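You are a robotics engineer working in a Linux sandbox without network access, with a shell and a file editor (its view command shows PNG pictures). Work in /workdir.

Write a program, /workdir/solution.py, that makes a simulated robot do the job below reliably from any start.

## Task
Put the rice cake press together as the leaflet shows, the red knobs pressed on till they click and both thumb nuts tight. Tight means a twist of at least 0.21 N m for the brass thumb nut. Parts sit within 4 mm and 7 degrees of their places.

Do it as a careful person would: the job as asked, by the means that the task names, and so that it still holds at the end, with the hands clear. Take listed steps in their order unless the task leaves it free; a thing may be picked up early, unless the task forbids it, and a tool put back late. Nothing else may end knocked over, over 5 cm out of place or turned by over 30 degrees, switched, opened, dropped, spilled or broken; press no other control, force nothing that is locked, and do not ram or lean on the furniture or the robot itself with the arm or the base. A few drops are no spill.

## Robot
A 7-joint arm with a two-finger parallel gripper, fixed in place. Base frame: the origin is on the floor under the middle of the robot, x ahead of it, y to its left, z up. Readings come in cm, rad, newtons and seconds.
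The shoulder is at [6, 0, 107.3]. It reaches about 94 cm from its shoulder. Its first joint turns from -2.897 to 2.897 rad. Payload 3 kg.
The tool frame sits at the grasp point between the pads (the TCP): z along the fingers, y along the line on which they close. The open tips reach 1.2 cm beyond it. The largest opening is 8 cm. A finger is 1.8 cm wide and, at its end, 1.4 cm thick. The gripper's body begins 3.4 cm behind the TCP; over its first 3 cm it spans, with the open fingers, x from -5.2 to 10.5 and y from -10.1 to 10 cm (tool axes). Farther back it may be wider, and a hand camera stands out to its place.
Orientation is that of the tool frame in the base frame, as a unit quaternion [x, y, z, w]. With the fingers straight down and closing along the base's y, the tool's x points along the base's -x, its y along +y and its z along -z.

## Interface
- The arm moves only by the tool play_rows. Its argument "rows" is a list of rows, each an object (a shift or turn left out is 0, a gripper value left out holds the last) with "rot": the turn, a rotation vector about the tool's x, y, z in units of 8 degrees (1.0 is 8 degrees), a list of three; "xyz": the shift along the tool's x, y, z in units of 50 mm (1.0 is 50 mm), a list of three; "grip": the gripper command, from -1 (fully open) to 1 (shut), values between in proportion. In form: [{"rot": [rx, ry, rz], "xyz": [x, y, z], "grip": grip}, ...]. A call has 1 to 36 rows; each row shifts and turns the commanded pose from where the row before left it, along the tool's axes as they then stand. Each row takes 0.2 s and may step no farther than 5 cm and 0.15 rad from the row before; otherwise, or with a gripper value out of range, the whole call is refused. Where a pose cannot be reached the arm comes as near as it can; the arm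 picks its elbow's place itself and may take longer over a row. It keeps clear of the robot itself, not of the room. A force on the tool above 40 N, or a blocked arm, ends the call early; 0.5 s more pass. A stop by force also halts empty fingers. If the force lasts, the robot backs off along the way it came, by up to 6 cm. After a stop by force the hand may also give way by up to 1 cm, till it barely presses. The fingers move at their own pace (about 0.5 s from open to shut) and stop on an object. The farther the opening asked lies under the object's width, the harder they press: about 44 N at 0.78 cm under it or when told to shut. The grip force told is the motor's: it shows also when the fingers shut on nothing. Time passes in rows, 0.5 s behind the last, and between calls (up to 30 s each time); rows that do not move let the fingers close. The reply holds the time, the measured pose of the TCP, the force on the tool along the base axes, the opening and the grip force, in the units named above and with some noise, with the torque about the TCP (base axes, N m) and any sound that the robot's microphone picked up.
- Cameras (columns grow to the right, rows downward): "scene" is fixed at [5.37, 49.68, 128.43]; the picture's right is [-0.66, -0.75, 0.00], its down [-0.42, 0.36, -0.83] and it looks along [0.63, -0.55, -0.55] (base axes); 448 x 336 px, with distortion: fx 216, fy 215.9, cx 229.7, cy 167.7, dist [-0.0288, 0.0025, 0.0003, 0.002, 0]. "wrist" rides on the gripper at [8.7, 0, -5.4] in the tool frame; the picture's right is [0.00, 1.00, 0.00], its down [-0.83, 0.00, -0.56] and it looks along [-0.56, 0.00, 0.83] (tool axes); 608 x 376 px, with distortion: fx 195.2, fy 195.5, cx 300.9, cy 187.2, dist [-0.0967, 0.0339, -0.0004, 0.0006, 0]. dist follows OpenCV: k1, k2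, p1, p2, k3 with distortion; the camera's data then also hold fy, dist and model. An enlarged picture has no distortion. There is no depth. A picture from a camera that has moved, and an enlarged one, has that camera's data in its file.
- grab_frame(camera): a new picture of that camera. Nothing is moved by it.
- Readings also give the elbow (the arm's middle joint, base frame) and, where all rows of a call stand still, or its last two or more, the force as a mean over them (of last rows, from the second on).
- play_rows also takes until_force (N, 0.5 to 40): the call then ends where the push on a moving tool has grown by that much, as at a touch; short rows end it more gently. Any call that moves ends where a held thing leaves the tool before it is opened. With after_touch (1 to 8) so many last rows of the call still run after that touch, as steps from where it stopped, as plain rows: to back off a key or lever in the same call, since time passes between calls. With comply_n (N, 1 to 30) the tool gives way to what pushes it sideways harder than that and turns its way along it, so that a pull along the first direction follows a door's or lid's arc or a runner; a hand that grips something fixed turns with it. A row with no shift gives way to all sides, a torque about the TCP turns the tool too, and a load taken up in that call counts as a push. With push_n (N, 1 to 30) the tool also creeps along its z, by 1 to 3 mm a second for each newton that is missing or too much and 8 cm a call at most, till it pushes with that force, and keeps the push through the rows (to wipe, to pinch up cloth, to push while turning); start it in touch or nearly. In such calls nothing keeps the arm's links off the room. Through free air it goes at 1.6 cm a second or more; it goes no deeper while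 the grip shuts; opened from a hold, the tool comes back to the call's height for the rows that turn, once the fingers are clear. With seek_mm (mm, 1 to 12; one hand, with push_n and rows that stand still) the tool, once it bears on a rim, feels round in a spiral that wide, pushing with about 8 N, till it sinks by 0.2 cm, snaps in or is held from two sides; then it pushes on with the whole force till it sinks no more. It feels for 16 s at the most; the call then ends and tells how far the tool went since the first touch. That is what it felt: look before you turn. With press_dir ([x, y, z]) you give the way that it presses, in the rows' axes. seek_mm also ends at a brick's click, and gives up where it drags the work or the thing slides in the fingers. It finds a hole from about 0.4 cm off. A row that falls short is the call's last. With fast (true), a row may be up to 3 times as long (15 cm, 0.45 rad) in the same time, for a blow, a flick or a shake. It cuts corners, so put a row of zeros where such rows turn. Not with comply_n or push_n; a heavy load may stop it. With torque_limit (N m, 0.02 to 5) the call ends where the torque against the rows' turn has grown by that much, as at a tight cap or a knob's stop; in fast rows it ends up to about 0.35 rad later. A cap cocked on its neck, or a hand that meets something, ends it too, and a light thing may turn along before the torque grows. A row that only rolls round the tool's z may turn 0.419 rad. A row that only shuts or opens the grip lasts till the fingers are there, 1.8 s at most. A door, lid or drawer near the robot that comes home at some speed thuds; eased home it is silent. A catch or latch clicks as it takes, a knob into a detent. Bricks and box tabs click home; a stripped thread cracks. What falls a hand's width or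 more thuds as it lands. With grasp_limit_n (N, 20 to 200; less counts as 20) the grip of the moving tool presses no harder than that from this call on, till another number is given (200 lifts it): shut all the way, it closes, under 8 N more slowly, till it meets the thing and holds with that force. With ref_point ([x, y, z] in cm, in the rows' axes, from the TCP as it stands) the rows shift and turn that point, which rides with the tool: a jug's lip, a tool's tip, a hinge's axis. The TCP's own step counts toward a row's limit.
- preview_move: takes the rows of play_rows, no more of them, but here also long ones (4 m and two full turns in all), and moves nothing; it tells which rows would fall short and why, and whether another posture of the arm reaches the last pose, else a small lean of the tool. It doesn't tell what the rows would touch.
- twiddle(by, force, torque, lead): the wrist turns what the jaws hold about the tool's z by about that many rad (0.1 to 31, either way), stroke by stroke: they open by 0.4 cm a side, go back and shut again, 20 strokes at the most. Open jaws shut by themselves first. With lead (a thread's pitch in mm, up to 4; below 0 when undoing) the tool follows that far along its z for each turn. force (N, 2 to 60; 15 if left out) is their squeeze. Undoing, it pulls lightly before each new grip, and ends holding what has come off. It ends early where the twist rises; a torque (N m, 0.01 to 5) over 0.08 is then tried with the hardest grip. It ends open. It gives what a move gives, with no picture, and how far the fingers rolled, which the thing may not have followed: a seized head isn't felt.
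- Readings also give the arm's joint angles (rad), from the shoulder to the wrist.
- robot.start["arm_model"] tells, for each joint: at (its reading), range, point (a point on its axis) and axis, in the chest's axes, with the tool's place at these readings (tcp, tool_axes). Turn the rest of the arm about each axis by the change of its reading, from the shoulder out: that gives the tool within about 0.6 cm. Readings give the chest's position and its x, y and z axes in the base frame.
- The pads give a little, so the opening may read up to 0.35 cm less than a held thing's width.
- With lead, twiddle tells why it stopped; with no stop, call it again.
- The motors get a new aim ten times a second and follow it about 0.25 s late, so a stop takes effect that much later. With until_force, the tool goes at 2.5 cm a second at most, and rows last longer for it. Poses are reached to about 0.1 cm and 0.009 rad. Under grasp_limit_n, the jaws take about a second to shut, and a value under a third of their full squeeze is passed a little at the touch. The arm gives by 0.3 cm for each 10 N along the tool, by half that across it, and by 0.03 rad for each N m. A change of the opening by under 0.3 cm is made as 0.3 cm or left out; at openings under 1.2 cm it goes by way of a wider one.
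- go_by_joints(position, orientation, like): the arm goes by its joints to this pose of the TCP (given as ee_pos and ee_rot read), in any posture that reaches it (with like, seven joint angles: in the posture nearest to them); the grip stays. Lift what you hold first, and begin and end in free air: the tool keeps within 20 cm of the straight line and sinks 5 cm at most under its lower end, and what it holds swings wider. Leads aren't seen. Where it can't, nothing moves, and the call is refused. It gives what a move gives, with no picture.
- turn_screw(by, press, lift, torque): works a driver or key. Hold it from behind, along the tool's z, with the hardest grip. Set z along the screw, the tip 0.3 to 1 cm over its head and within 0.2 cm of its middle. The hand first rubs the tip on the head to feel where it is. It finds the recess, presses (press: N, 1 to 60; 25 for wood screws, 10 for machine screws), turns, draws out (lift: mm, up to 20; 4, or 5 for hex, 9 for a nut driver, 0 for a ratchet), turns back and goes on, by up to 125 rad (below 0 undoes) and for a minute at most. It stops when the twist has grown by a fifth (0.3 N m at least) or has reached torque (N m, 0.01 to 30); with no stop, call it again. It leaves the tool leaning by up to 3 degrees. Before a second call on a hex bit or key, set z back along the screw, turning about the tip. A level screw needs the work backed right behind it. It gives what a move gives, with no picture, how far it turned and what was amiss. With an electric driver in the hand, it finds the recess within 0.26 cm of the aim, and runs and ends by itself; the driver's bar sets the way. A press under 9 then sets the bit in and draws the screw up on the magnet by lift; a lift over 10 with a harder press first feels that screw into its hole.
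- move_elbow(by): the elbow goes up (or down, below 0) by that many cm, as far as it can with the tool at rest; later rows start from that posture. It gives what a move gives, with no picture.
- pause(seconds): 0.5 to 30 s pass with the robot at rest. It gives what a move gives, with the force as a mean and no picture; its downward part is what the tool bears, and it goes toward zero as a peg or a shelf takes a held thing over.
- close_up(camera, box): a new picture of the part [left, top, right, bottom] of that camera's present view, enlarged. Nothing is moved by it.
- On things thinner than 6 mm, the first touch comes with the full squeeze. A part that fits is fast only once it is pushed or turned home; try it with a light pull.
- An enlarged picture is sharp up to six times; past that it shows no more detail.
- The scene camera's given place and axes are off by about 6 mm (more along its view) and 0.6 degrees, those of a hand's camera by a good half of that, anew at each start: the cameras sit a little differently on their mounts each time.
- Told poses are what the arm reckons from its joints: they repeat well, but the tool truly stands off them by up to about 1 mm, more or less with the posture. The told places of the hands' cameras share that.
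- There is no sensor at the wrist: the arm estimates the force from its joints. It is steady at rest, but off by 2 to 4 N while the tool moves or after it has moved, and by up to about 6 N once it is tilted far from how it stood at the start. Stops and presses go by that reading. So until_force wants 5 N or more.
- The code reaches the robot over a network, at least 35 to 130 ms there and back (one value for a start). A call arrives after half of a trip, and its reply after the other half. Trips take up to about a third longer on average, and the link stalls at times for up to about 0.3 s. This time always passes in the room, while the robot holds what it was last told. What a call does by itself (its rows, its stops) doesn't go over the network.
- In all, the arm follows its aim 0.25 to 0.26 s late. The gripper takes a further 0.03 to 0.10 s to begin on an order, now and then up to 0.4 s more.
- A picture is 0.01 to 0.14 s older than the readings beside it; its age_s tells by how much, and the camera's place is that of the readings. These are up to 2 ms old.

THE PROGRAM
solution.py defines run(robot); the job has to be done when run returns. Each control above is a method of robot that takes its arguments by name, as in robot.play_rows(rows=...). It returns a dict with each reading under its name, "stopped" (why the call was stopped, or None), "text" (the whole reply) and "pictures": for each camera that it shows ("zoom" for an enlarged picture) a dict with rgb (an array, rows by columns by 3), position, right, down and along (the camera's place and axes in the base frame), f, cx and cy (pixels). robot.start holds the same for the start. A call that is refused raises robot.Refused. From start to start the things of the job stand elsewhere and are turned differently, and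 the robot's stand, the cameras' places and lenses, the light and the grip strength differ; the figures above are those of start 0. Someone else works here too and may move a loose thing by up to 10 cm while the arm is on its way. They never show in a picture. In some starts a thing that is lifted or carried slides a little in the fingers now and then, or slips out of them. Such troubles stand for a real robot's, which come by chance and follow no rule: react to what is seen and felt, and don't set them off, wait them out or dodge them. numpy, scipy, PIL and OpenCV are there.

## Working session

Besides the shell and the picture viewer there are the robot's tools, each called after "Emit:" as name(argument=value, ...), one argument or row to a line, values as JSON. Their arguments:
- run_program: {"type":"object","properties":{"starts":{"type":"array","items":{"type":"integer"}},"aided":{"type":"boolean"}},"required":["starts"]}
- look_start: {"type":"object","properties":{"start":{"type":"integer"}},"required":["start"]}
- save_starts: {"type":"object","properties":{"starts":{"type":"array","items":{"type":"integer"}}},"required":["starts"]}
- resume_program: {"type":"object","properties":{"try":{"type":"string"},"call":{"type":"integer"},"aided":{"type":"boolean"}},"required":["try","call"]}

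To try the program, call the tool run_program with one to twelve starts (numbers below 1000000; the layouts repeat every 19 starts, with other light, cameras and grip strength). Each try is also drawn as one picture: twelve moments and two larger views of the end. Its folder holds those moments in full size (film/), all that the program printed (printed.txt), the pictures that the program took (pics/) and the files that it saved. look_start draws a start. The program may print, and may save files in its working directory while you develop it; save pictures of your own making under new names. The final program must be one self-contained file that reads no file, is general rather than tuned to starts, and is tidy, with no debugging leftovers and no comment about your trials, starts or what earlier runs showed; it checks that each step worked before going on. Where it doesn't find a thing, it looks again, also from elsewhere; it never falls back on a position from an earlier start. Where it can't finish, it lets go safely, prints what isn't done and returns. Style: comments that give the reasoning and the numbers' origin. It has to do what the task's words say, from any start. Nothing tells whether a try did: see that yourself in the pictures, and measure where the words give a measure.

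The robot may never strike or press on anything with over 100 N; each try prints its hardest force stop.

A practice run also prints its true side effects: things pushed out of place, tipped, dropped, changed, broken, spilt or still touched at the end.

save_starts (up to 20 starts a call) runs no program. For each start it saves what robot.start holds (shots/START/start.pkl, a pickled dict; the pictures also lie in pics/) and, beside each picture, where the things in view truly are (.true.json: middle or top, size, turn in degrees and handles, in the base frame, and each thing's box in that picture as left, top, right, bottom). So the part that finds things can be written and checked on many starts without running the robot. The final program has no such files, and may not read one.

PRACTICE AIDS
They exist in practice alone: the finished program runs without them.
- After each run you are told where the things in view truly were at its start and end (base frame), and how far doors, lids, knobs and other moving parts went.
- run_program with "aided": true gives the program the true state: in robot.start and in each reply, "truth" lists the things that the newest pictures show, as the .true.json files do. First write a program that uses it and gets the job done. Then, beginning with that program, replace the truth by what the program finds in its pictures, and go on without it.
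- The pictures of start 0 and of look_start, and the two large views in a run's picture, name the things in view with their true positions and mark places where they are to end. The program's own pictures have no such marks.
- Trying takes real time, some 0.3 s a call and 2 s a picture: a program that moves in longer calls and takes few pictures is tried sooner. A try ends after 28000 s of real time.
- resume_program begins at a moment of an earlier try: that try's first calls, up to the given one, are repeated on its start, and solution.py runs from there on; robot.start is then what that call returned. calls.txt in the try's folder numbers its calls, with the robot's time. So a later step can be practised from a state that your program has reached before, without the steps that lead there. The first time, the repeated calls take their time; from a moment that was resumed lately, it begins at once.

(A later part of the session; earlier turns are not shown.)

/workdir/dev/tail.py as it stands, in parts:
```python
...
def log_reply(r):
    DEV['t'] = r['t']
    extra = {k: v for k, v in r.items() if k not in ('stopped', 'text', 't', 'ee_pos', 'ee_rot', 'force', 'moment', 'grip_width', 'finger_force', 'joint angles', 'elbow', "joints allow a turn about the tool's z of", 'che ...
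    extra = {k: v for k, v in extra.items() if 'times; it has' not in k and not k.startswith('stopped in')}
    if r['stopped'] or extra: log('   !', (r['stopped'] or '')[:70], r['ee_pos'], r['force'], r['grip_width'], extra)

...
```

View /workdir/runs/033_start4/film.png

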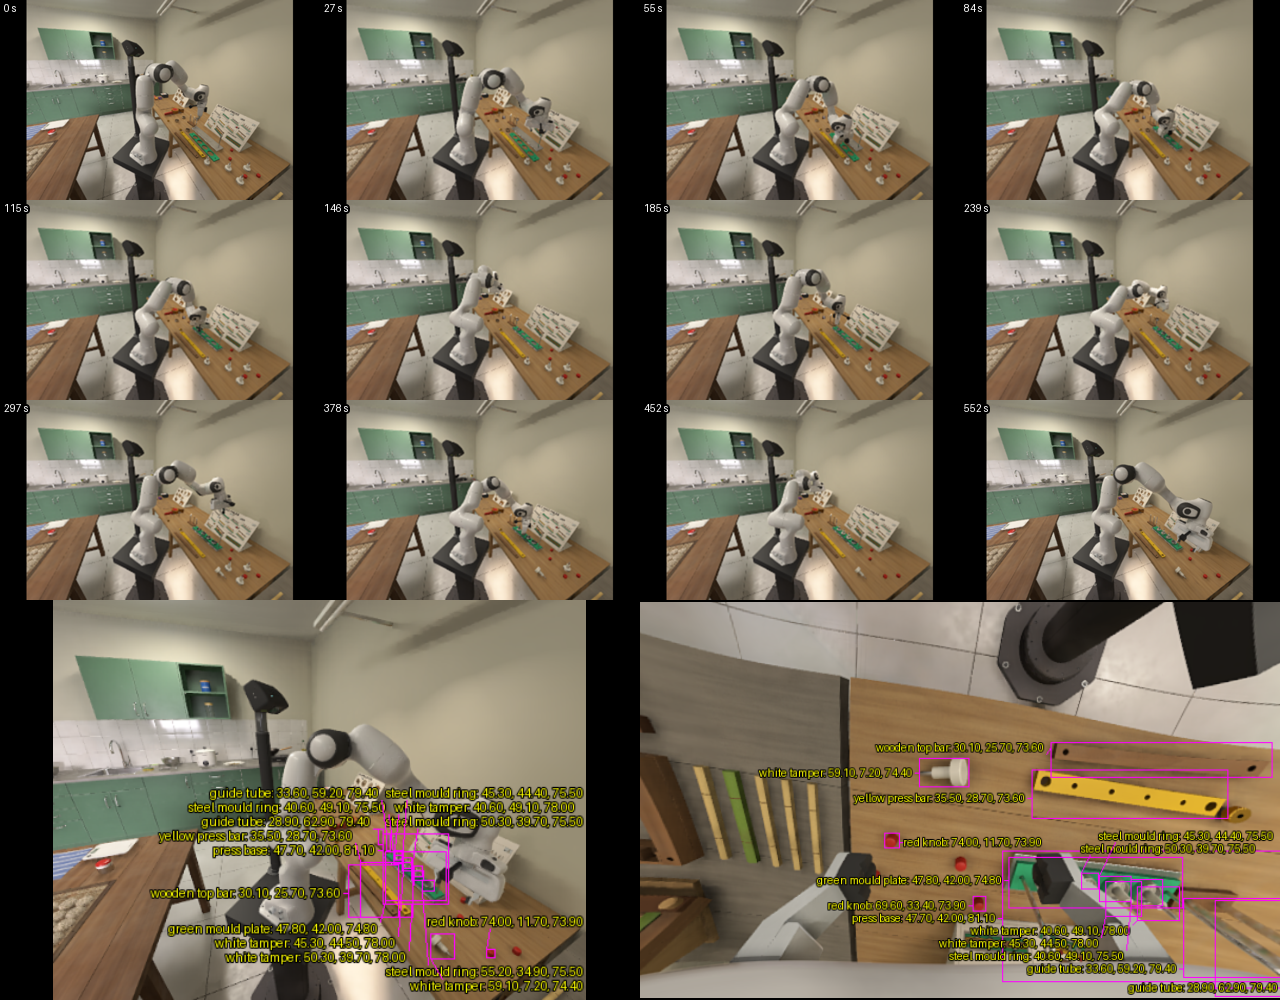

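```bash
cd /workdir; for s in 2 6 9 11; do echo "=== $s"; grep -n -B8 "TROUBLE" runs/033_start$s/log.txt | grep -v -E "seen |settled" | cut -c1-210 | head -48; done
```

```text
=== 2
119-  89   171 located ring [20.55 60.33 73.  ] 0.0 1.0
120-  89   171 grasp ring 122 0 54.4
121-  89   171 travel [20.55 60.33 77.1 ] 122 floor 78.6
122-  91   175 last look [ 0.39 -0.18  0.  ] 0.12
123:  91   175 TROUBLE the ring has moved [20.59 60.4  77.18] 6.02
--
145- 105   205 travel [15.96 66.2  77.1 ] 135 floor 77.1
146- 107   209 last look [ 0.11 -0.05  0.  ] 0.96
149- 109   212 gripped ring 4.7 37.0
150- 110   212 hold ring [ 0.18 -0.   -0.03] -1.1 0.96 4.7
151- 111   213 travel [41.65 35.31 81.86] 123 floor 93.4
152- 113   219 measured cup [49.7  33.49 74.3 ] [-0.01 -0.02] 0.4 from [ 0.6 -0.1 11.9]
153: 113   219 TROUBLE a cup of the press is not where it was [41.64 35.33 81.74] 4.7
--
179- 131   261 travel [17.77 55.71 77.1 ] 114 floor 77.1
180- 133   264 last look [ 0.11 -0.02  0.  ] 1.0
183- 135   267 gripped ring 4.64 37.0
184- 136   267 hold ring [ 0.23 -0.   -0.03] -0.8 0.92 4.64
185- 137   268 travel [42.22 36.94 81.89] 110 floor 93.4
186- 138   270    ! stopped in row 5: the held thing left the tool; the commanded pose is  [17.72, 55.71, 90.23] [1.3, -1.6, 0.6] 0.0 {}
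187: 138   270 TROUBLE the ring slipped out [17.72 55.71 90.23] 0.0
--
209- 152   300 travel [17.48 56.93 77.1 ] 125 floor 77.1
210- 154   303 last look [ 0.16 -0.03  0.  ] 1.0
213- 158   308 gripped ring 4.74 37.1
214- 159   308 hold ring [ 0.23  0.   -0.06] -0.9 0.95 4.74
215- 160   309 travel [42.25 36.93 81.94] 110 floor 93.4
216- 162   314 measured cup [49.7 33.5 74.3] [-0.02 -0.01] 0.43 from [ 0.4 -0.2 12.2]
217: 162   314 TROUBLE a cup of the press is not where it was [42.08 36.95 82.05] 4.74
--
239- 180   356 travel [17.9  55.92 93.4 ] 132 floor 93.4
240- 181   357    !  [37.92, 48.11, 97.04] [0.3, -1.1, 0.9] 8.0 {'out of reach, approached as far as the arm can': 'row 1 (row 1: joint 1 at its end (1 is at the shoulder); short by 3.1 cm and 0.052 rad)'}
241- 181   357 SHORT t: 357.3 | ee_pos: [37.92, 48.11, 97.04] | ee_rot: [0.995, 0.079, 0.06, -0.004] | force: [0.3, -1.1, 0.9] | moment: [0.08, -0.12, 0.13] | grip_width: 8.0 | finger_force: 0.0 | joint angles:
242- 182   358    !  [37.86, 48.16, 97.06] [0.6, -0.9, 0.6] 8.0 {'out of reach, approached as far as the arm can': 'row 1'}
243- 182   358 travel [17.9  55.92 93.4 ] 132 floor 93.4
244- 183   359    !  [37.76, 48.14, 97.06] [0.4, -1.9, 0.9] 8.0 {'out of reach, approached as far as the arm can': 'row 1 (row 1: joint 1 at its end (1 is at the shoulder); short by 3.0 cm and 0.052 rad)'}
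245- 183   359 SHORT t: 358.9 | ee_pos: [37.76, 48.14, 97.06] | ee_rot: [0.995, 0.079, 0.06, -0.003] | force: [0.4, -1.9, 0.9] | moment: [0.05, 0.05, 0.07] | grip_width: 8.0 | finger_force: 0.0 | joint angles: 
246- 184   360    !  [37.75, 48.15, 97.07] [0.6, -1.8, 0.7] 8.0 {'out of reach, approached as far as the arm can': 'row 1'}
247: 184   360 TROUBLE a move was stopped: the arm fell short [37.75 48.15 97.07] 8.0
--
252- 188   364 travel [  3.6   67.82 106.45] 43 floor 99.3
253- 189   365    !  [37.48, 48.55, 99.27] [-0.1, -1.3, 0.9] 8.0 {'out of reach, approached as far as the arm can': 'row 1 (row 1: joint 1 at its end (1 is at the shoulder); short by 2.8 cm and 0.07 rad)'}
254- 189   365 SHORT t: 365.0 | ee_pos: [37.48, 48.55, 99.27] | ee_rot: [0.996, 0.071, 0.06, -0.007] | force: [-0.1, -1.3, 0.9] | moment: [-0.28, -0.18, 0.05] | grip_width: 8.0 | finger_force: 0.0 | joint angle
255- 190   366    !  [37.49, 48.56, 99.36] [0.4, -0.5, 0.6] 8.0 {'out of reach, approached as far as the arm can': 'row 1'}
256- 190   366 travel [  3.6   67.82 106.45] 43 floor 99.4
257- 191   367    !  [37.45, 48.65, 99.36] [0.6, -1.4, 0.6] 8.0 {'out of reach, approached as far as the arm can': 'row 1 (row 1: joint 1 at its end (1 is at the shoulder); short by 2.8 cm and 0.07 rad)'}
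258- 191   367 SHORT t: 366.6 | ee_pos: [37.45, 48.65, 99.36] | ee_rot: [0.996, 0.066, 0.064, -0.008] | force: [0.6, -1.4, 0.6] | moment: [0.02, 0.02, 0.3] | grip_width: 8.0 | finger_force: 0.2 | joint angles: 
259- 192   368    !  [37.47, 48.64, 99.36] [0.9, -1.6, 0.8] 8.0 {'out of reach, approached as far as the arm can': 'row 1'}
=== 6
349- 308   513 hold press bar [ 0.02  0.   -0.02] -0.0 0.9 3.15
350- 308   513 shift 0.01 
352- 316   523 thread press bar 9.9 left -0.06 moved [-0.03  0.03] [1.6, 1.0, -0.7] [-0.11, 0.33, 0.01]
354- 322   532 thread press bar 6.5 left 0.08 moved [-0.01  0.03] [1.9, 1.0, 3.5] [0.2, 0.52, 0.08]
355- 323   534    ! stopped in row 9: the force on the tool changed by as much as was aske [51.03, 48.06, 84.48] [2.8, 0.2, -1.3] 3.15 {}
356- 324   536    ! stopped in row 3: the force on the tool changed by as much as was aske [51.07, 48.02, 84.34] [1.7, -2.5, 1.3] 3.15 {}
357: 325   536 TROUBLE a move was stopped: the arm fell short [51.07 48.02 84.34] 3.15
358- 330   543 hold press bar [ 0.24 -0.01  0.76] 0.1 0.26 3.15
359- 330   543 shift 0.63 SLID
360- 330   543 travel [41.36 31.6  74.69] -84 floor 91.2
361- 331   546    ! stopped in row 15: the force on the tool passed its limit at 40 N (the [41.28, 32.51, 82.14] [1.0, 1.9, 1.2] 0.0 {'stops so far': '1, the hardest at 40 N'}
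362: 331   546 TROUBLE the press bar slipped out [41.28 32.51 82.14] 0.0
--
372- 340   563    !  [56.59, 21.85, 107.31] [1.0, 0.1, 1.1] 1.01 {'stops so far': '1, the hardest at 40 N'}
373- 341   563 travel [ 72.21   6.38 107.34] 129 floor 107.3
374- 342   566    !  [72.14, 6.39, 107.3] [0.3, 0.2, 0.9] 1.01 {'stops so far': '1, the hardest at 40 N'}
375- 343   566 slab base [0.79]
376- 343   566 slab press bar []
377- 343   566 slab top bar []
--
390- 352   582    !  [24.17, 67.6, 107.37] [0.7, 0.9, -0.6] 1.99 {'stops so far': '1, the hardest at 40 N'}
391- 353   582 travel [  9.09  68.43 107.34] 48 floor 107.3
392- 354   584    !  [9.08, 68.46, 107.38] [0.8, 1.2, 0.2] 1.99 {'stops so far': '1, the hardest at 40 N'}
393- 355   584 slab base [0.79]
394- 355   584 slab press bar []
395- 355   584 slab top bar []
--
408- 364   599    !  [56.58, 31.84, 107.44] [2.9, -0.2, 0.8] 3.0 {'stops so far': '1, the hardest at 40 N'}
409- 365   599 travel [ 72.21  16.28 107.34] 121 floor 107.3
410- 366   602    !  [72.23, 16.24, 107.38] [-0.1, 1.1, 0.1] 3.0 {'stops so far': '1, the hardest at 40 N'}
411- 367   602 slab base [0.83]
412- 367   602 slab press bar []
413- 367   602 slab top bar []
--
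426- 376   618    !  [25.6, 53.11, 107.34] [0.3, 1.2, 1.5] 4.01 {'stops so far': '1, the hardest at 40 N'}
427- 377   618 travel [  9.96  68.11 107.34] 48 floor 107.3
428- 378   620    !  [9.93, 68.02, 107.45] [1.8, 0.6, 0.1] 4.01 {'stops so far': '1, the hardest at 40 N'}
429- 379   620 slab base [0.79]
430- 379   620 slab press bar []
431- 379   620 slab top bar []
=== 9
371- 339   579 aim press bar -94 0 1.5
372- 339   579 travel [53.15 53.32 92.14] -92 floor 92.1
373- 341   581 hold press bar [ 0.02  0.   -0.02] -0.0 0.98 3.16
374- 341   581 shift 0.01 
376- 343   585 thread press bar 9.9 left 0.07 moved [0.01 0.02] [0.2, 0.5, 3.1] [0.14, 0.12, 0.04]
377- 344   587    ! stopped in row 6: the force on the tool changed by as much as was aske [53.16, 53.37, 89.01] [-0.7, -0.5, 1.8] 3.16 {}
378- 345   588    ! stopped in row 4: the force on the tool changed by as much as was aske [53.2, 53.32, 88.99] [0.2, -0.1, 1.7] 3.16 {}
379: 346   589 TROUBLE a move was stopped: the arm fell short [53.25 53.36 89.  ] 3.16
380- 348   591 hold press bar [-0.28  0.01 -0.17] -0.1 0.24 3.16
381- 348   591 shift 0.21 SLID
382- 348   591 travel [43.86 37.7  75.61] -86 floor 92.1
383- 349   595    ! stopped in row 15: the force on the tool passed its limit at 40 N (the [43.5, 38.06, 83.59] [0.1, -0.1, -1.8] 3.16 {'stops so far': '1, the hardest at 40 N'}
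384: 349   595 TROUBLE a move was stopped: stopped in row 15: the force on the tool passed its limit at 40 N (the readings are from after the stop); the commanded pose is now the measured one [43.5  38.06 83.59
--
445- 385   654    !  [53.51, 53.48, 87.63] [-0.4, 0.3, -0.6] 3.16 {'stops so far': '1, the hardest at 40 N'}
446- 386   655    !  [53.52, 53.49, 87.59] [0.3, -0.2, -0.3] 3.16 {'stops so far': '1, the hardest at 40 N'}
448- 387   658    !  [53.53, 53.52, 86.95] [0.4, -0.6, 2.2] 3.16 {'stops so far': '1, the hardest at 40 N'}
449- 387   658 thread press bar 6.5 left 0.11 moved [-0.01  0.02] [0.4, -0.6, 2.2] [0.18, 0.18, -0.09]
450- 388   660    ! stopped in row 9: the force on the tool changed by as much as was aske [53.68, 53.4, 84.67] [0.8, -2.6, 2.2] 3.16 {'stops so far': '1, the hardest at 40 N'}
451- 389   661    ! stopped in row 3: the force on the tool changed by as much as was aske [53.68, 53.4, 84.66] [1.6, -2.1, 1.7] 3.16 {'stops so far': '1, the hardest at 40 N'}
452- 390   662    !  [53.7, 53.43, 84.66] [0.5, -7.2, 21.1] 3.16 {'stops so far': '1, the hardest at 40 N'}
453: 390   662 TROUBLE a move was stopped: the arm fell short [53.7  53.43 84.66] 3.16
454- 391   664    !  [53.59, 53.36, 85.4] [5.1, -2.8, -2.0] 3.16 {'stops so far': '1, the hardest at 40 N'}
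455- 392   665    !  [53.59, 53.39, 87.4] [5.7, -3.2, -2.1] 3.16 {'stops so far': '1, the hardest at 40 N'}
456- 393   667    !  [53.6, 53.37, 89.34] [3.2, -1.7, -1.0] 3.16 {'stops so far': '1, the hardest at 40 N'}
457- 394   668    !  [53.58, 53.36, 91.32] [3.9, -0.8, -2.7] 3.16 {'stops so far': '1, the hardest at 40 N'}
458- 395   668 hold press bar [ 0.65  0.02 -0.71] 2.3 0.24 3.16
459- 395   668 shift 0.66 SLID
460- 395   668 travel [42.26 39.07 76.17] -87 floor 92.7
461- 396   671    ! stopped in row 10: the held thing left the tool; the commanded pose is [42.05, 39.35, 92.87] [-1.2, -1.1, -0.8] 0.0 {'heard': 'thud', 'stops so far': '1, the hardest at 40 N'}
462: 396   671 TROUBLE the press bar slipped out [42.05 39.35 92.87] 0.0
--
472- 405   688    !  [26.24, 67.12, 106.43] [0.1, 1.3, -0.8] 1.0 {'stops so far': '1, the hardest at 40 N'}
473- 406   688 travel [ 12.51  68.18 106.49] 49 floor 106.4
474- 407   690    !  [12.49, 68.18, 106.47] [0.3, -0.3, 0.4] 1.0 {'stops so far': '1, the hardest at 40 N'}
475- 408   690 slab base [0.85]
476- 408   690 slab press bar [0.44]
477- 408   690 slab top bar [0.73]
--
490- 417   705    !  [60.12, 38.55, 106.64] [-0.5, 0.3, -0.2] 2.0 {'stops so far': '1, the hardest at 40 N'}
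491- 418   705 travel [ 75.09  22.46 106.49] 115 floor 106.5
492- 419   707    !  [75.08, 22.4, 106.44] [0.5, 1.2, -0.1] 2.0 {'stops so far': '1, the hardest at 40 N'}
493- 420   707 slab base [0.87]
494- 420   707 slab press bar [0.3]
495- 420   707 slab top bar [0.72]
=== 11
53-  40    74 hold plate [-0.01  0.   -0.  ] -0.0 0.89 5.98
54-  40    74 shift 0.01 
56-  44    80 thread plate 14.9 left -0.02 moved [ 0.01 -0.01] [-0.6, -1.3, -0.9] [0.12, 0.03, -0.09]
58-  46    84 thread plate 12.7 left -0.01 moved [-0.03  0.01] [-1.0, -0.3, -2.0] [0.19, -0.08, -0.04]
59-  49    93    ! stopped in row 4: the force on the tool changed by as much as was aske [51.06, 59.86, 76.18] [-0.8, -0.2, -0.1] 5.95 {}
60-  49    93 home plate 0.0 0.5 [-0.8, -0.2, -0.1]
61:  49    93 TROUBLE the plate sticks on its way down [51.06 59.86 76.18] 5.95
62-  55   101    ! stopped in row 1: the held thing left the tool; the commanded pose is  [51.02, 59.97, 86.36] [-1.4, -0.5, -1.1] 1.71 {}
63-  58   104 hold plate [0.6  0.   0.75] 0.0 0.0 0.0
64-  58   104 shift 0.74 SLID
65-  58   104 travel [44.99 46.51 74.68] -87 floor 91.2
66:  59   108 TROUBLE the plate slipped out [44.94 46.63 74.69] 0.0
--
73-  71   127 slab plate []
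74-  71   127 slab press bar [0.95]
75-  71   127 slab top bar [0.61]
--
88-  83   150 slab plate [0.12]
89-  83   150 slab press bar [0.97]
90-  83   150 slab top bar [0.82]
--
103-  95   174 slab plate []
104-  95   174 slab press bar [0.98]
105-  95   174 slab top bar [0.76]
--
118- 107   196 slab plate []
119- 107   196 slab press bar [0.95]
120- 107   196 slab top bar [0.6]
```

```bash
cd /workdir; for s in 0 1 2 3 4 5 6 7 8 9 10 11; do echo "== $s: shifts $(grep -c ' shift ' runs/033_start$s/log.txt) slid $(grep ' shift ' runs/033_start$s/log.txt | grep SLID | awk '{printf "%s ", $4}') grip $(grep gripped runs/033_start$s/log.txt | head -1 | awk '{print $NF}')  $(tail -1 runs/033_start$s/log.txt)"; done
```

```text
== 0: shifts 15 slid  grip 43.8   475   915 real 1614 cpu 125
== 1: shifts 23 slid 0.23 0.12 0.27 0.13  grip 30.8   678  1392 real 3350 cpu 74
== 2: shifts 5 slid  grip 37.1   192   368 real 671 cpu 64
== 3: shifts 23 slid 0.15 0.17  grip 26.5   613  1286 real 3012 cpu 63
== 4: shifts 8 slid  grip 33.1   307   552 real 977 cpu 101
== 5: shifts 8 slid  grip 25.1   341   604 real 1083 cpu 113
== 6: shifts 14 slid 0.63  grip 37.9   379   620 real 1266 cpu 54
== 7: shifts 22 slid 0.12 0.6 0.19  grip 39.7   642  1430 real 3251 cpu 128
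== 8: shifts 23 slid 0.2 0.39  grip 26.1   593  1272 real 2950 cpu 88
== 9: shifts 18 slid 0.21 0.71 0.66  grip 36.9   420   707 real 1507 cpu 53
== 10: shifts 24 slid 0.13 0.19  grip 31.3   627  1260 real 3090 cpu 66
== 11: shifts 2 slid 0.74  grip 25.1   107   196 real 359 cpu 51
```

```bash
cd /workdir; sed -i "s/and not k.startswith('stopped in')}/and not k.startswith('stopped in') and k != 'stops so far'}/" dev/tail.py; F='seen |settled|slab |travel'; echo "=== 0"; grep -v -E "$F" runs/033_start0/log.txt | awk '/===== tube0/,0' | cut -c1-230 | head -70
```

```text
=== 0
 356   714 ===== tube0
 358   719 located tube [65.53 36.49 73.  ] 0.0 0.68
 358   719 grasp tube -32 0 61.1
 360   722 last look [-0.01 -0.05  0.  ] 0.84
 362   725 gripped tube 1.48 43.9
 363   725 hold tube [ 0.03 -0.04 -0.08] 0.2 0.71 1.48
 366   730 measured post [73.84 10.75 73.  ] [ 0.   -0.07] 0.94 from [-0.6  0.2 12.1]
 366   730 aim tube -31 0 0.87
 368   733 hold tube [ 0.08  0.   -0.  ] -0.4 0.86 1.48
 368   733 shift 0.03 
 372   739 thread tube 13.9 left 0.01 moved [0.01 0.04] [0.8, -0.5, 2.4] [0.18, 0.01, 0.26]
 375   745    ! stopped in row 11: the force on the tool changed by as much as was ask [73.84, 10.72, 97.24] [-1.1, -0.6, 1.9] 1.48 {}
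 375   745 thread tube 11.7 left 0.47 moved [ 0.04 -0.03] [-1.1, -0.6, 1.9] [0.27, -0.04, 0.13]
 376   754    !  [73.84, 10.78, 89.26] [-0.8, 1.2, 2.1] 1.43 {'the tool went since the first touch': [-0.01, 0.07, -7.99]}
 376   754 SOUGHT tube [-0.02  0.07  3.74] [0.22 0.16 0.37] None
 379   758 home tube 0.8 0.03 [-0.6, -0.5, 1.3]
 381   760 after tube [ 0.    0.   -0.02] 0.89
 382   762 ===== tube1
 384   765 located tube [78.86 28.23 74.2 ] 0.0 0.78
 384   765 grasp tube -33 0 69.4
 386   767 last look [-0.02 -0.07  0.  ] 0.92
 388   771 gripped tube 1.48 43.7
 389   771 hold tube [ 0.09 -0.05  0.02] -0.8 0.81 1.48
 392   778 measured post [ 74.81 -19.62  73.  ] [-0.01 -0.06] 0.98 from [-1.2  0.6 11.8]
 392   778 aim tube -30 0 0.85
 394   781 hold tube [-0.06  0.01  0.01] 0.3 0.86 1.48
 394   781 shift 0.02 
 401   790 thread tube 13.9 left 0.02 moved [0.   0.02] [-2.4, -1.1, 1.2] [0.23, -0.22, 0.14]
 405   796    ! stopped in row 9: the force on the tool changed by as much as was aske [74.8, -19.67, 97.19] [0.5, 0.1, 3.3] 1.48 {}
 405   796 thread tube 11.7 left 0.44 moved [ 0.   -0.04] [0.5, 0.1, 3.3] [0.06, 0.07, 0.1]
 406   806    !  [74.79, -19.64, 89.18] [-1.3, 0.3, 2.7] 1.43 {'the tool went since the first touch': [-0.05, 0.06, -8.01]}
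 406   806 SOUGHT tube [-0.22  0.06  3.68] [0.51 1.09 0.15] None
 408   809    ! stopped in row 7: the force on the tool changed by as much as was aske [74.78, -19.55, 87.37] [3.5, -4.0, -1.5] 1.43 {}
 412   814 home tube 0.8 0.11 [9.3, -11.2, 9.8]
 414   816 after tube [ 0.   -0.07  0.07] 0.75
 415   818 TROUBLE a move was stopped: the arm fell short [ 74.47 -19.01  87.94] 2.83
 475   915 Traceback (most recent call last):
  File "solution.py", line 1787, in run
    job.step(k, x)
    ~~~~~~~~^^^^^^
  File "solution.py", line 1706, in step
    thing = self.insist(lambda: self.fit_part(kind, x))
  File "solution.py", line 1697, in insist
    raise last
  File "solution.py", line 1692, in insist
    return action()
  File "solution.py", line 1706, in <lambda>
    thing = self.insist(lambda: self.fit_part(kind, x))
                                ~~~~~~~~~~~~~^^^^^^^^^
  File "solution.py", line 1701, in fit_part
    self.fetch(kind, x)
    ~~~~~~~~~~^^^^^^^^^
  File "solution.py", line 1516, in fetch
    raise Trouble(f"no {kind} is to be seen")
<run_path>.Trouble: no tube is to be seen

 475   915 real 1614 cpu 125
```

```bash
cd /workdir; F='seen |settled|slab |travel'; for s in 1 3 8; do echo "=== $s"; grep -v -E "$F" runs/033_start$s/log.txt | grep -B9 -A8 "TROUBLE the tube" | cut -c1-250 | head -40; done
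```

```text
=== 1
 262   431 hold tube [ 0.02 -0.08 -0.02] -0.0 0.8 1.43
 265   438 measured post [56.51 35.06 73.  ] [ 0.03 -0.14] 0.94 from [-0.5  0.3 12. ]
 265   438 aim tube -66 0 0.87
 267   441 hold tube [-0.72 -0.01  0.04] 3.8 0.75 1.43
 267   441 shift 0.23 SLID
 269   444    ! stopped in row 8: the force on the tool changed by as much as was aske [56.62, 35.02, 99.45] [-1.1, 0.5, 0.2] 1.43 {}
 269   444 thread tube 13.9 left 0.5 moved [0.02 0.01] [-1.1, 0.5, 0.2] [0.01, -0.16, 0.17]
 270   462    !  [56.42, 34.91, 99.25] [2.3, 2.6, 6.6] 1.45 {'the tool went since the first touch': [-0.22, -0.12, -0.22]}
 270   462 SOUGHT tube [-0.03 -0.07 13.75] [ 0.63 -0.4  -1.49] None
 270   462 TROUBLE the tube did not go on [56.42 34.91 99.25] 1.45
 272   463 hold tube [-0.06  0.04  0.13] 1.0 0.69 1.43
 272   463 shift 0.12 SLID
 274   470 aside tube [66.15 25.12 73.  ] 0.04
 288   502 located tube [66.76 24.56 73.  ] 0.0 0.86
 288   502 grasp tube 44 0 56.8
 290   505 last look [ 0.02 -0.04  0.  ] 0.89
 293   510 gripped tube 1.54 30.9
 294   510 hold tube [-0.36 -0.03 -0.24] 4.7 0.65 1.54
=== 3
 274   466 hold tube [-0.25  0.01 -0.04] 2.2 0.8 1.51
 277   470 measured post [71.32 23.11 73.  ] [-0.03 -0.  ] 0.94 from [-0.5  0.3 12. ]
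 277   470 aim tube -52 0 0.85
 279   473 hold tube [ 0.43 -0.01  0.06] -2.7 0.82 1.51
 279   473 shift 0.15 SLID
 290   486    ! stopped in row 8: the force on the tool changed by as much as was aske [71.43, 23.13, 99.42] [1.5, 0.4, 3.1] 1.51 {}
 290   486 thread tube 13.9 left 0.52 moved [-0.01  0.07] [1.5, 0.4, 3.1] [-0.03, 0.17, 0.07]
 291   503    !  [71.22, 23.23, 99.19] [0.8, -2.8, 8.6] 1.45 {'the tool went since the first touch': [-0.22, 0.12, -0.21]}
 291   503 SOUGHT tube [-0.18  0.04 13.74] [-0.03 -0.33 -0.67] None
 291   503 TROUBLE the tube did not go on [71.22 23.23 99.19] 1.45
 293   504 hold tube [-0.02 -0.03  0.19] -0.0 0.86 1.45
 293   504 shift 0.11 
 295   512 aside tube [47.04 38.41 73.  ] 0.11
 309   540 located tube [46.84 38.45 73.  ] 0.0 0.54
 309   540 grasp tube 113 0 47.4
 311   542 last look [ 0.04 -0.08  0.  ] 0.69
 314   547 gripped tube 1.51 26.9
 315   547 hold tube [-0.29 -0.03 -0.02] 2.4 0.56 1.51
=== 8
 256   464 hold tube [ 0.58 -0.04 -0.18] -1.1 0.59 1.51
 259   469 measured post [57.19 42.21 73.  ] [0.01 0.01] 0.98 from [ 0.2 -0.7 11.8]
 259   469 aim tube 71 0 0.87
 261   472 hold tube [-0.66  0.03  0.14] 2.5 0.78 1.51
 261   472 shift 0.2 SLID
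 263   475    ! stopped in row 8: the force on the tool changed by as much as was aske [57.14, 42.46, 99.44] [0.8, 0.7, 0.7] 1.51 {}
 263   475 thread tube 13.9 left 0.6 moved [-0.02 -0.02] [0.8, 0.7, 0.7] [-0.01, 0.16, 0.11]
 264   492    !  [56.95, 42.41, 99.19] [4.7, 0.2, 8.3] 1.44 {'the tool went since the first touch': [-0.22, -0.09, -0.25]}
 264   492 SOUGHT tube [-0.07  0.03 13.8 ] [-0.85  0.42 -0.33] None
 264   492 TROUBLE the tube did not go on [56.95 42.41 99.19] 1.44
 266   494 hold tube [ 0.54 -0.06  0.15] -1.3 0.68 1.44
 266   494 shift 0.39 SLID
 268   499 aside tube [40.5  53.94 73.  ] 0.13
 282   526 located tube [40.42 54.25 73.  ] 0.0 0.6
 282   526 grasp tube 44 0 55.5
 284   529 last look [ 0.09 -0.03  0.  ] 0.73
 287   533 gripped tube 1.55 26.4
 288   533 hold tube [ 0.   -0.02 -0.06] 0.9 0.64 1.55
```

```bash
cd /workdir; F='seen |settled|slab |travel'; for s in 1 3 6 7 8 9 10; do echo "=== $s"; grep -v -E "$F" runs/033_start$s/log.txt | awk '/===== pressbar0/,/===== knob0/' | grep -E "posts apart|thread|SOUGHT|stopped in|home|after|TROUBLE|gripped" | sed 's/the force on the tool changed by as much as was aske\?//' | cut -c1-150 | head -14; done; grep -v -E "$F" runs/033_start9/log.txt | awk '/===== tube0/,/===== pressbar0/' | grep -E "thread|SOUGHT|home|after"
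```

```text
=== 1
 317   549 gripped press bar 3.17 31.1
 323   557 posts apart 30.437
 330   566 thread press bar 9.9 left -0.03 moved [-0.02 -0.04] [0.1, 1.1, -1.9] [-0.13, -0.1, 0.16]
 336   575 thread press bar 6.5 left 0.09 moved [0.02 0.01] [0.5, 1.8, 2.8] [-0.45, -0.18, 0.1]
 337   577    ! stopped in row 9:  [45.31, 45.6, 84.45] [0.6, -1.0, 2.5] 3.17 {}
 338   578    ! stopped in row 3:  [45.32, 45.61, 84.45] [1.1, 0.2, 0.7] 3.17 {}
 342   582    ! stopped in row 2: the force on the tool passed its limit at 47 N (the  [45.4, 45.67, 84.0] [-0.3, 0.6, 2.6] 3.17 {'stops so far': '1, 
 342   582 TROUBLE a move was stopped: stopped in row 2: the force on the tool passed its limit at 47 N (the readings are from after the stop); the co
 368   631 gripped press bar 3.17 30.9
 374   638 posts apart 30.403
 383   650 thread press bar 9.9 left -0.01 moved [-0.03  0.06] [0.7, 0.5, 0.2] [0.0, -0.07, 0.17]
 392   662 thread press bar 6.5 left -0.06 moved [-0.01 -0.03] [1.7, -0.7, -0.6] [0.11, 0.07, 0.17]
 394   667 thread press bar 2.4 left 0.01 moved [0.01 0.04] [1.6, 1.7, -1.4] [-0.13, 0.07, 0.16]
 396   670 home press bar 0.0 0.09 [-1.0, -0.6, 1.9]
=== 3
 361   630 gripped press bar 3.16 27.2
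 367   637 posts apart 30.395
 371   643 thread press bar 9.9 left 0.02 moved [-0.04 -0.03] [0.3, 0.3, 2.3] [0.13, 0.01, 0.27]
 373   648    ! stopped in row 11:  [70.71, 8.03, 87.26] [-0.3, -0.4, 3.2] 3.16 {}
 373   648 thread press bar 6.5 left 0.47 moved [ 0.08 -0.07] [-0.3, -0.4, 3.2] [0.1, -0.18, 0.36]
 374   655    ! stopped in row 3: it sank and bears again, or is held from two sides;  [70.6, 7.96, 80.75] [-1.0, -0.7, 2.9] 3.16 {'the tool went sinc
 374   655 SOUGHT press bar [0.   0.05 0.01] [ 0.16  0.1  -0.03] stopped in row 3: it sank and bears again, or is held from two sides; the commanded p
 376   657 home press bar 0.0 0.06 [-0.8, -0.5, 3.0]
 378   658 after press bar [ 0.   -0.04  0.04] 0.52
=== 6
 300   504 gripped press bar 3.15 37.8
 306   511 posts apart 30.398
 316   523 thread press bar 9.9 left -0.06 moved [-0.03  0.03] [1.6, 1.0, -0.7] [-0.11, 0.33, 0.01]
 322   532 thread press bar 6.5 left 0.08 moved [-0.01  0.03] [1.9, 1.0, 3.5] [0.2, 0.52, 0.08]
 323   534    ! stopped in row 9:  [51.03, 48.06, 84.48] [2.8, 0.2, -1.3] 3.15 {}
 324   536    ! stopped in row 3:  [51.07, 48.02, 84.34] [1.7, -2.5, 1.3] 3.15 {}
 325   536 TROUBLE a move was stopped: the arm fell short [51.07 48.02 84.34] 3.15
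 331   546    ! stopped in row 15: the force on the tool passed its limit at 40 N (the [41.28, 32.51, 82.14] [1.0, 1.9, 1.2] 0.0 {'stops so far': '1, 
 331   546 TROUBLE the press bar slipped out [41.28 32.51 82.14] 0.0
=== 7
 332   622 gripped press bar 3.16 40.5
 338   629 posts apart 30.35
 348   641 thread press bar 9.9 left 0.06 moved [ 0.   -0.02] [0.8, -1.2, 0.1] [0.2, 0.23, 0.24]
 354   650 thread press bar 6.5 left -0.04 moved [ 0.   -0.02] [0.1, -0.3, -1.2] [-0.09, 0.16, 0.28]
 362   661 thread press bar 2.4 left 0.05 moved [0.01 0.02] [-1.3, -1.8, 1.1] [0.21, -0.19, 0.17]
 364   665    ! stopped in row 5:  [31.13, 52.26, 80.99] [-0.2, -3.8, 1.4] 3.16 {}
 364   665 home press bar 0.0 0.25 [-0.2, -3.8, 1.4]
 366   666 after press bar [0.   0.01 0.07] 0.74
=== 8
 335   617 gripped press bar 3.17 25.9
 341   623 posts apart 30.416
 346   631 thread press bar 9.9 left -0.08 moved [ 0.   -0.02] [0.1, 1.1, -0.9] [-0.01, -0.07, 0.28]
 349   637 thread press bar 6.5 left 0.01 moved [ 0.06 -0.04] [1.0, 1.3, 1.1] [0.05, 0.1, 0.28]
 355   646 thread press bar 2.4 left -0.05 moved [ 0.03 -0.01] [1.1, -0.1, -0.1] [-0.08, -0.03, 0.17]
 357   649 home press bar 0.0 0.03 [-0.6, 1.6, 2.5]
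 359   651 after press bar [-0.   -0.01 -0.02] 0.7
=== 9
 333   572 gripped press bar 3.16 37.1
 339   579 posts apart 30.482
 343   585 thread press bar 9.9 left 0.07 moved [0.01 0.02] [0.2, 0.5, 3.1] [0.14, 0.12, 0.04]
 344   587    ! stopped in row 6:  [53.16, 53.37, 89.01] [-0.7, -0.5, 1.8] 3.16 {}
 345   588    ! stopped in row 4:  [53.2, 53.32, 88.99] [0.2, -0.1, 1.7] 3.16 {}
 346   589 TROUBLE a move was stopped: the arm fell short [53.25 53.36 89.  ] 3.16
 349   595    ! stopped in row 15: the force on the tool passed its limit at 40 N (the [43.5, 38.06, 83.59] [0.1, -0.1, -1.8] 3.16 {'stops so far': '1
 349   595 TROUBLE a move was stopped: stopped in row 15: the force on the tool passed its limit at 40 N (the readings are from after the stop); the c
 371   636 gripped press bar 3.16 37.3
 377   643 posts apart 30.415
 382   650 thread press bar 9.9 left 0.03 moved [-0.01 -0.07] [0.2, 1.1, -0.2] [-0.14, -0.25, 0.01]
 387   658 thread press bar 6.5 left 0.11 moved [-0.01  0.02] [0.4, -0.6, 2.2] [0.18, 0.18, -0.09]
 388   660    ! stopped in row 9:  [53.68, 53.4, 84.67] [0.8, -2.6, 2.2] 3.16 {'stops so far': '1, the hardest at 40 N'}
 389   661    ! stopped in row 3:  [53.68, 53.4, 84.66] [1.6, -2.1, 1.7] 3.16 {'stops so far': '1, the hardest at 40 N'}
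=== 10
 365   604 gripped press bar 3.15 30.8
 371   610 posts apart 30.402
 379   621 thread press bar 9.9 left 0.09 moved [ 0.05 -0.01] [0.6, 1.9, -1.5] [-0.32, 0.19, 0.04]
 384   629 thread press bar 6.5 left 0.05 moved [-0.04  0.04] [0.4, 1.4, 1.3] [-0.59, -0.15, -0.01]
 388   636 thread press bar 2.4 left -0.08 moved [0.05 0.02] [0.8, 1.4, -1.2] [-0.31, 0.16, 0.01]
 390   639 home press bar 0.0 0.11 [0.0, 1.0, 1.4]
 392   640 after press bar [-0.   -0.02  0.01] 0.77
 281   482 thread tube 13.9 left -0.04 moved [0.02 0.01] [0.0, 0.2, 0.1] [-0.14, -0.09, 0.1]
 284   487 thread tube 11.7 left -0.07 moved [-0.    0.04] [-1.5, -0.2, -0.7] [-0.12, -0.18, 0.22]
 288   499 home tube 0.6 0.04 [-1.8, -0.3, 0.9]
 290   501 after tube [0.   0.05 0.02] 0.84
 312   532 thread tube 13.9 left 0.01 moved [0.01 0.02] [-0.2, -1.2, 0.5] [-0.05, -0.05, 0.22]
 318   540 thread tube 11.7 left -0.08 moved [-0.02 -0.  ] [-1.8, -0.4, 1.0] [-0.2, -0.3, 0.14]
 320   547 home tube 0.6 -0.01 [0.1, -0.5, 1.4]
 322   549 after tube [0.   0.   0.12] 0.85
```

```bash
cd /workdir; ls runs/033_start9/fits | awk -F_ '$1>330 && $1<400' | grep jpg | tr '\n' ' '; sed -n 344,348p runs/033_start9/calls.txt | cut -c1-300; for s in 1 3 7 8 10; do grep -B1 "SLID" runs/033_start$s/log.txt | grep hold | sed "s/^/$s/"; done
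```

```text
0334_see_load_pressbar.jpg 0337_measure_post.jpg 0339_measure_post.jpg 0341_see_load_pressbar.jpg 0348_see_load_pressbar.jpg 0351_see_load_pressbar.jpg 0367_locate_pressbar.jpg 0369_take_pressbar.jpg 0372_see_load_pressbar.jpg 0375_measure_post.jpg 0377_measure_post.jpg 0379_see_load_pressbar.jpg 0395_see_load_pressbar.jpg 344 587.1 s play_rows
345 588.4 s play_rows
346 589.4 s play_rows
347 590.9 s play_rows
348 591.0 s close_up
1 267   441 hold tube [-0.72 -0.01  0.04] 3.8 0.75 1.43
1 272   463 hold tube [-0.06  0.04  0.13] 1.0 0.69 1.43
1 347   588 hold press bar [ 0.47  0.01 -0.2 ] 0.8 0.23 3.17
1 571   959 hold top bar [-0.   -0.01  0.03] -0.8 0.55 2.33
3 279   473 hold tube [ 0.43 -0.01  0.06] -2.7 0.82 1.51
3 497   847 hold top bar [ 0.05 -0.03 -0.14] -1.1 0.68 2.34
7 153   270 hold ring [-0.23  0.    0.44] -0.4 0.65 4.72
7 204   374 hold tamper [ 0.04 -0.01 -0.96] 0.3 0.8 1.64
7 456   818 hold knob [ 0.02  0.03 -0.28] 0.0 0.94 2.04
8 261   472 hold tube [-0.66  0.03  0.14] 2.5 0.78 1.51
8 266   494 hold tube [ 0.54 -0.06  0.15] -1.3 0.68 1.44
10 307   506 hold tube [-0.3  -0.02 -0.28] 5.2 0.73 1.44
10 509   820 hold top bar [ 0.09 -0.01  0.05] -0.9 0.84 2.34
```

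```bash
cd /workdir; for s in 0 1 2 3 4 5 6 7 8 9 10 11; do grep "SHORT" runs/033_start$s/log.txt | head -2 | sed 's/ee_rot.*joint angles/q/' | cut -c1-420 | sed "s/^/$s: /"; done;  F='seen |settled|slab '; echo; grep -v -E "$F" runs/033_start10/log.txt | grep -B7 -A3 "TROUBLE" | cut -c1-200
```

```text
2:  179   356 SHORT t: 355.6 | ee_pos: [37.91, 48.14, 97.05] | q: [2.859, -1.038, -1.583, 2.047, -1.218, 1.328, -1.571] | elbow: [34.5, 0.3, 123.29] | out of reach, approached as far as the arm can: row 17 (row 17: joint 1 at its end (1 is at the shoulder); short by 1.6 cm and 0.035 rad) | joints allow a turn about the tool's z of: [3.665, -2.094] | chest position: [-0.0, 0.02, 107.31] | chest axes: [[1.0, 0.0001, -0.00
2:  181   357 SHORT t: 357.3 | ee_pos: [37.92, 48.11, 97.04] | q: [2.859, -1.0, -1.6, 2.049, -1.189, 1.295, -1.581] | elbow: [33.99, 0.41, 124.11] | out of reach, approached as far as the arm can: row 1 (row 1: joint 1 at its end (1 is at the shoulder); short by 3.1 cm and 0.052 rad) | joints allow a turn about the tool's z of: [3.665, -2.094] | chest position: [-0.0, 0.02, 107.31] | chest axes: [[1.0, 0.0, 0.0], [0.0, 

  22    37 ===== plate0
  22    37 EARLY knob [41.68 56.33 73.  ]
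  22    37 travel [41.68 56.33 92.9 ] -10 floor 91.2
  24    49 located knob [41.68 56.35 73.  ] 0.0 0.96
  24    49 grasp knob -10 0 59.2
  24    49 travel [41.68 56.35 76.6 ] -10 floor 76.6
  26    52 last look [-0.04  0.64  0.  ] 0.0
  26    52 TROUBLE the knob has moved [41.64 56.35 76.59] 3.36
  28    56 travel [ -7.11  66.13 106.27] 35 floor 78.6
  30    60 travel [  7.38  57.16 106.27] 47 floor 106.3
  32    62 travel [ 23.14  41.8  106.27] 68 floor 106.2
--
 305   504 measured post [47.81 38.46 73.  ] [0.01 0.02] 1.0 from [-0.6  0.2 12. ]
 305   504 aim tube -65 0 0.91
 305   504 travel [ 47.8   38.47 100.96] -65 floor 101.7
 307   506 hold tube [-0.3  -0.02 -0.28] 5.2 0.73 1.44
 307   506 shift 0.13 SLID
 309   510 thread tube 13.9 left 0.14 moved [-0.12  0.  ] [0.8, 1.4, 2.6] [-0.29, 0.12, -0.16]
 310   511    ! stopped in row 3: the force on the tool changed by as much as was aske [47.18, 38.79, 99.4] [0.7, 2.4, 1.0] 1.44 {}
 311   512 TROUBLE a move was stopped: the arm fell short [47.2  38.81 99.39] 1.44
 313   514 hold tube [ 0.12 -0.04  0.04] -0.9 0.71 1.44
 313   514 shift 0.06 
 313   514 travel [55.43 21.73 84.51] -66 floor 102.5
```

```bash
cd /workdir; F='seen |settled|slab |travel'; echo == 7; grep -v -E "$F" runs/033_start7/log.txt | grep -B6 -A3 "TROUBLE" | cut -c1-170 | head -60; echo == 0;  grep -v -E "settled|slab |travel|seen [tkn]" runs/033_start0/log.txt | grep -B3 -A1 "TROUBLE the" | cut -c1-200 | head -40
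```

```text
== 7
 147   259    ! stopped in row 8: the force on the tool changed by as much as was aske [37.97, 44.86, 77.88] [-1.0, -2.1, 0.8] 4.72 {}
 147   259 thread ring 1.0 left 0.38 moved [ 0.07 -0.03] [-1.0, -2.1, 0.8] [0.18, 0.1, 0.17]
 148   264    ! stopped in row 3: it sank and bears again, or is held from two sides;  [37.9, 44.59, 77.37] [-0.3, -1.4, -0.5] 4.72 {'the tool went since the first touch'
 148   264 SOUGHT ring [-0.21 -0.02  0.42] [-0.19  0.1   0.17] stopped in row 3: it sank and bears again, or is held from two sides; the commanded pose is now the measure
 150   267    ! stopped in row 5: the force on the tool changed by as much as was aske [37.92, 44.65, 77.31] [-0.3, -1.9, 0.5] 4.72 {}
 150   267 home ring 0.0 0.41 [-0.3, -1.9, 0.5]
 150   267 TROUBLE the ring sticks on its way down [37.92 44.65 77.31] 4.72
 153   270 hold ring [-0.23  0.    0.44] -0.4 0.65 4.72
 153   270 shift 0.12 SLID
 155   276    ! stopped in row 9: the force on the tool changed by as much as was aske [25.7, 44.16, 75.81] [-0.5, -1.3, 0.1] 4.72 {}
--
 523  1046    !  [20.81, 63.3, 88.68] [0.3, -0.9, 1.5] 4.24 {'fingers rolled': 15.725, 'strokes': 6}
 524  1046 after nut [ 0.   -0.09  0.1 ] 0.61
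 527  1084    ! the twist at the wrist rose to the torque asked for [20.75, 63.38, 88.71] [0.1, -1.8, 0.0] 4.24 {'fingers rolled': 3.037, 'strokes': 4}
 528  1084 after nut [0.   0.1  0.01] 0.7
 544  1104 twist [-0.06, -0.08, 0.1, 0.05, 0.61, 0.34, 0.5, 0.51]
 545  1105 ===== nut1
 545  1105 TROUBLE the hand cannot get at any nut [21.11 63.51 90.52] 4.04
 557  1125 ASIDE for nut nut [30.54 72.21 73.  ]
 559  1139 located nut [30.53 72.2  73.  ] 0.0 0.83
 559  1139 TROUBLE the hand has no room at the nut [30.54 72.2  96.75] 8.0
 571  1158 ASIDE for nut nut [30.5  72.19 73.  ]
 573  1171 located nut [30.53 72.2  73.  ] 0.0 0.83
 573  1171 TROUBLE the hand has no room at the nut [30.43 72.19 96.6 ] 8.0
 585  1192 ASIDE for nut nut [30.54 72.18 73.  ]
 587  1205 located nut [30.41 72.25 73.  ] 0.0 0.74
 587  1205 grasp nut -102 15 69.9
== 0
  64   139 located ring [59.57 19.52 73.  ] 0.0 1.0
  64   139 grasp ring -68 15 48.1
  66   142 last look [ 0.44 -0.09  0.  ] 0.12
  66   142 TROUBLE the ring has moved [59.63 19.55 77.27] 6.0
  78   162 seen ring [(array([-27.,  -5.]), 0.74), (array([-31.,   1.]), 0.7), (array([-43.,  12.]), 0.74), (array([-25.,  28.]), 0.72)]
--
 144   285 ASIDE for ring ring [90.92 23.02 73.  ]
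 147   297 seen ring [(array([-25.,  28.]), 1.0)]
 147   297 located ring [91.13 22.95 73.  ] 0.0 1.0
 147   297 TROUBLE the hand has no room at the ring [88.94 22.51 93.35] 8.0
 159   315 seen ring [(array([-25.,  28.]), 0.7)]
 159   315 ASIDE for ring ring [91.05 23.02 73.  ]
 161   328 seen ring [(array([-25.,  28.]), 0.99)]
 161   328 located ring [91.13 22.96 73.  ] 0.0 0.99
 161   328 TROUBLE the hand has no room at the ring [89.23 22.55 93.45] 8.0
 173   349 seen ring [(array([-25.,  28.]), 0.8)]
 173   349 ASIDE for ring ring [91.02 23.02 73.  ]
 175   365 seen ring [(array([-25.,  28.]), 0.99)]
 175   365 located ring [91.13 22.97 73.  ] 0.0 0.99
 175   365 TROUBLE the hand has no room at the ring [89.29 22.49 93.49] 8.0
 187   387 seen ring [(array([-25.,  28.]), 0.72)]
 187   387 ASIDE for ring ring [91.01 23.   73.  ]
 189   401 seen ring [(array([-25.,  28.]), 0.98)]
 189   401 located ring [91.11 22.96 73.  ] 0.0 0.98
 189   401 TROUBLE the hand has no room at the ring [88.74 22.66 93.34] 8.0
 201   422 seen ring [(array([-25.,  28.]), 0.67)]
```

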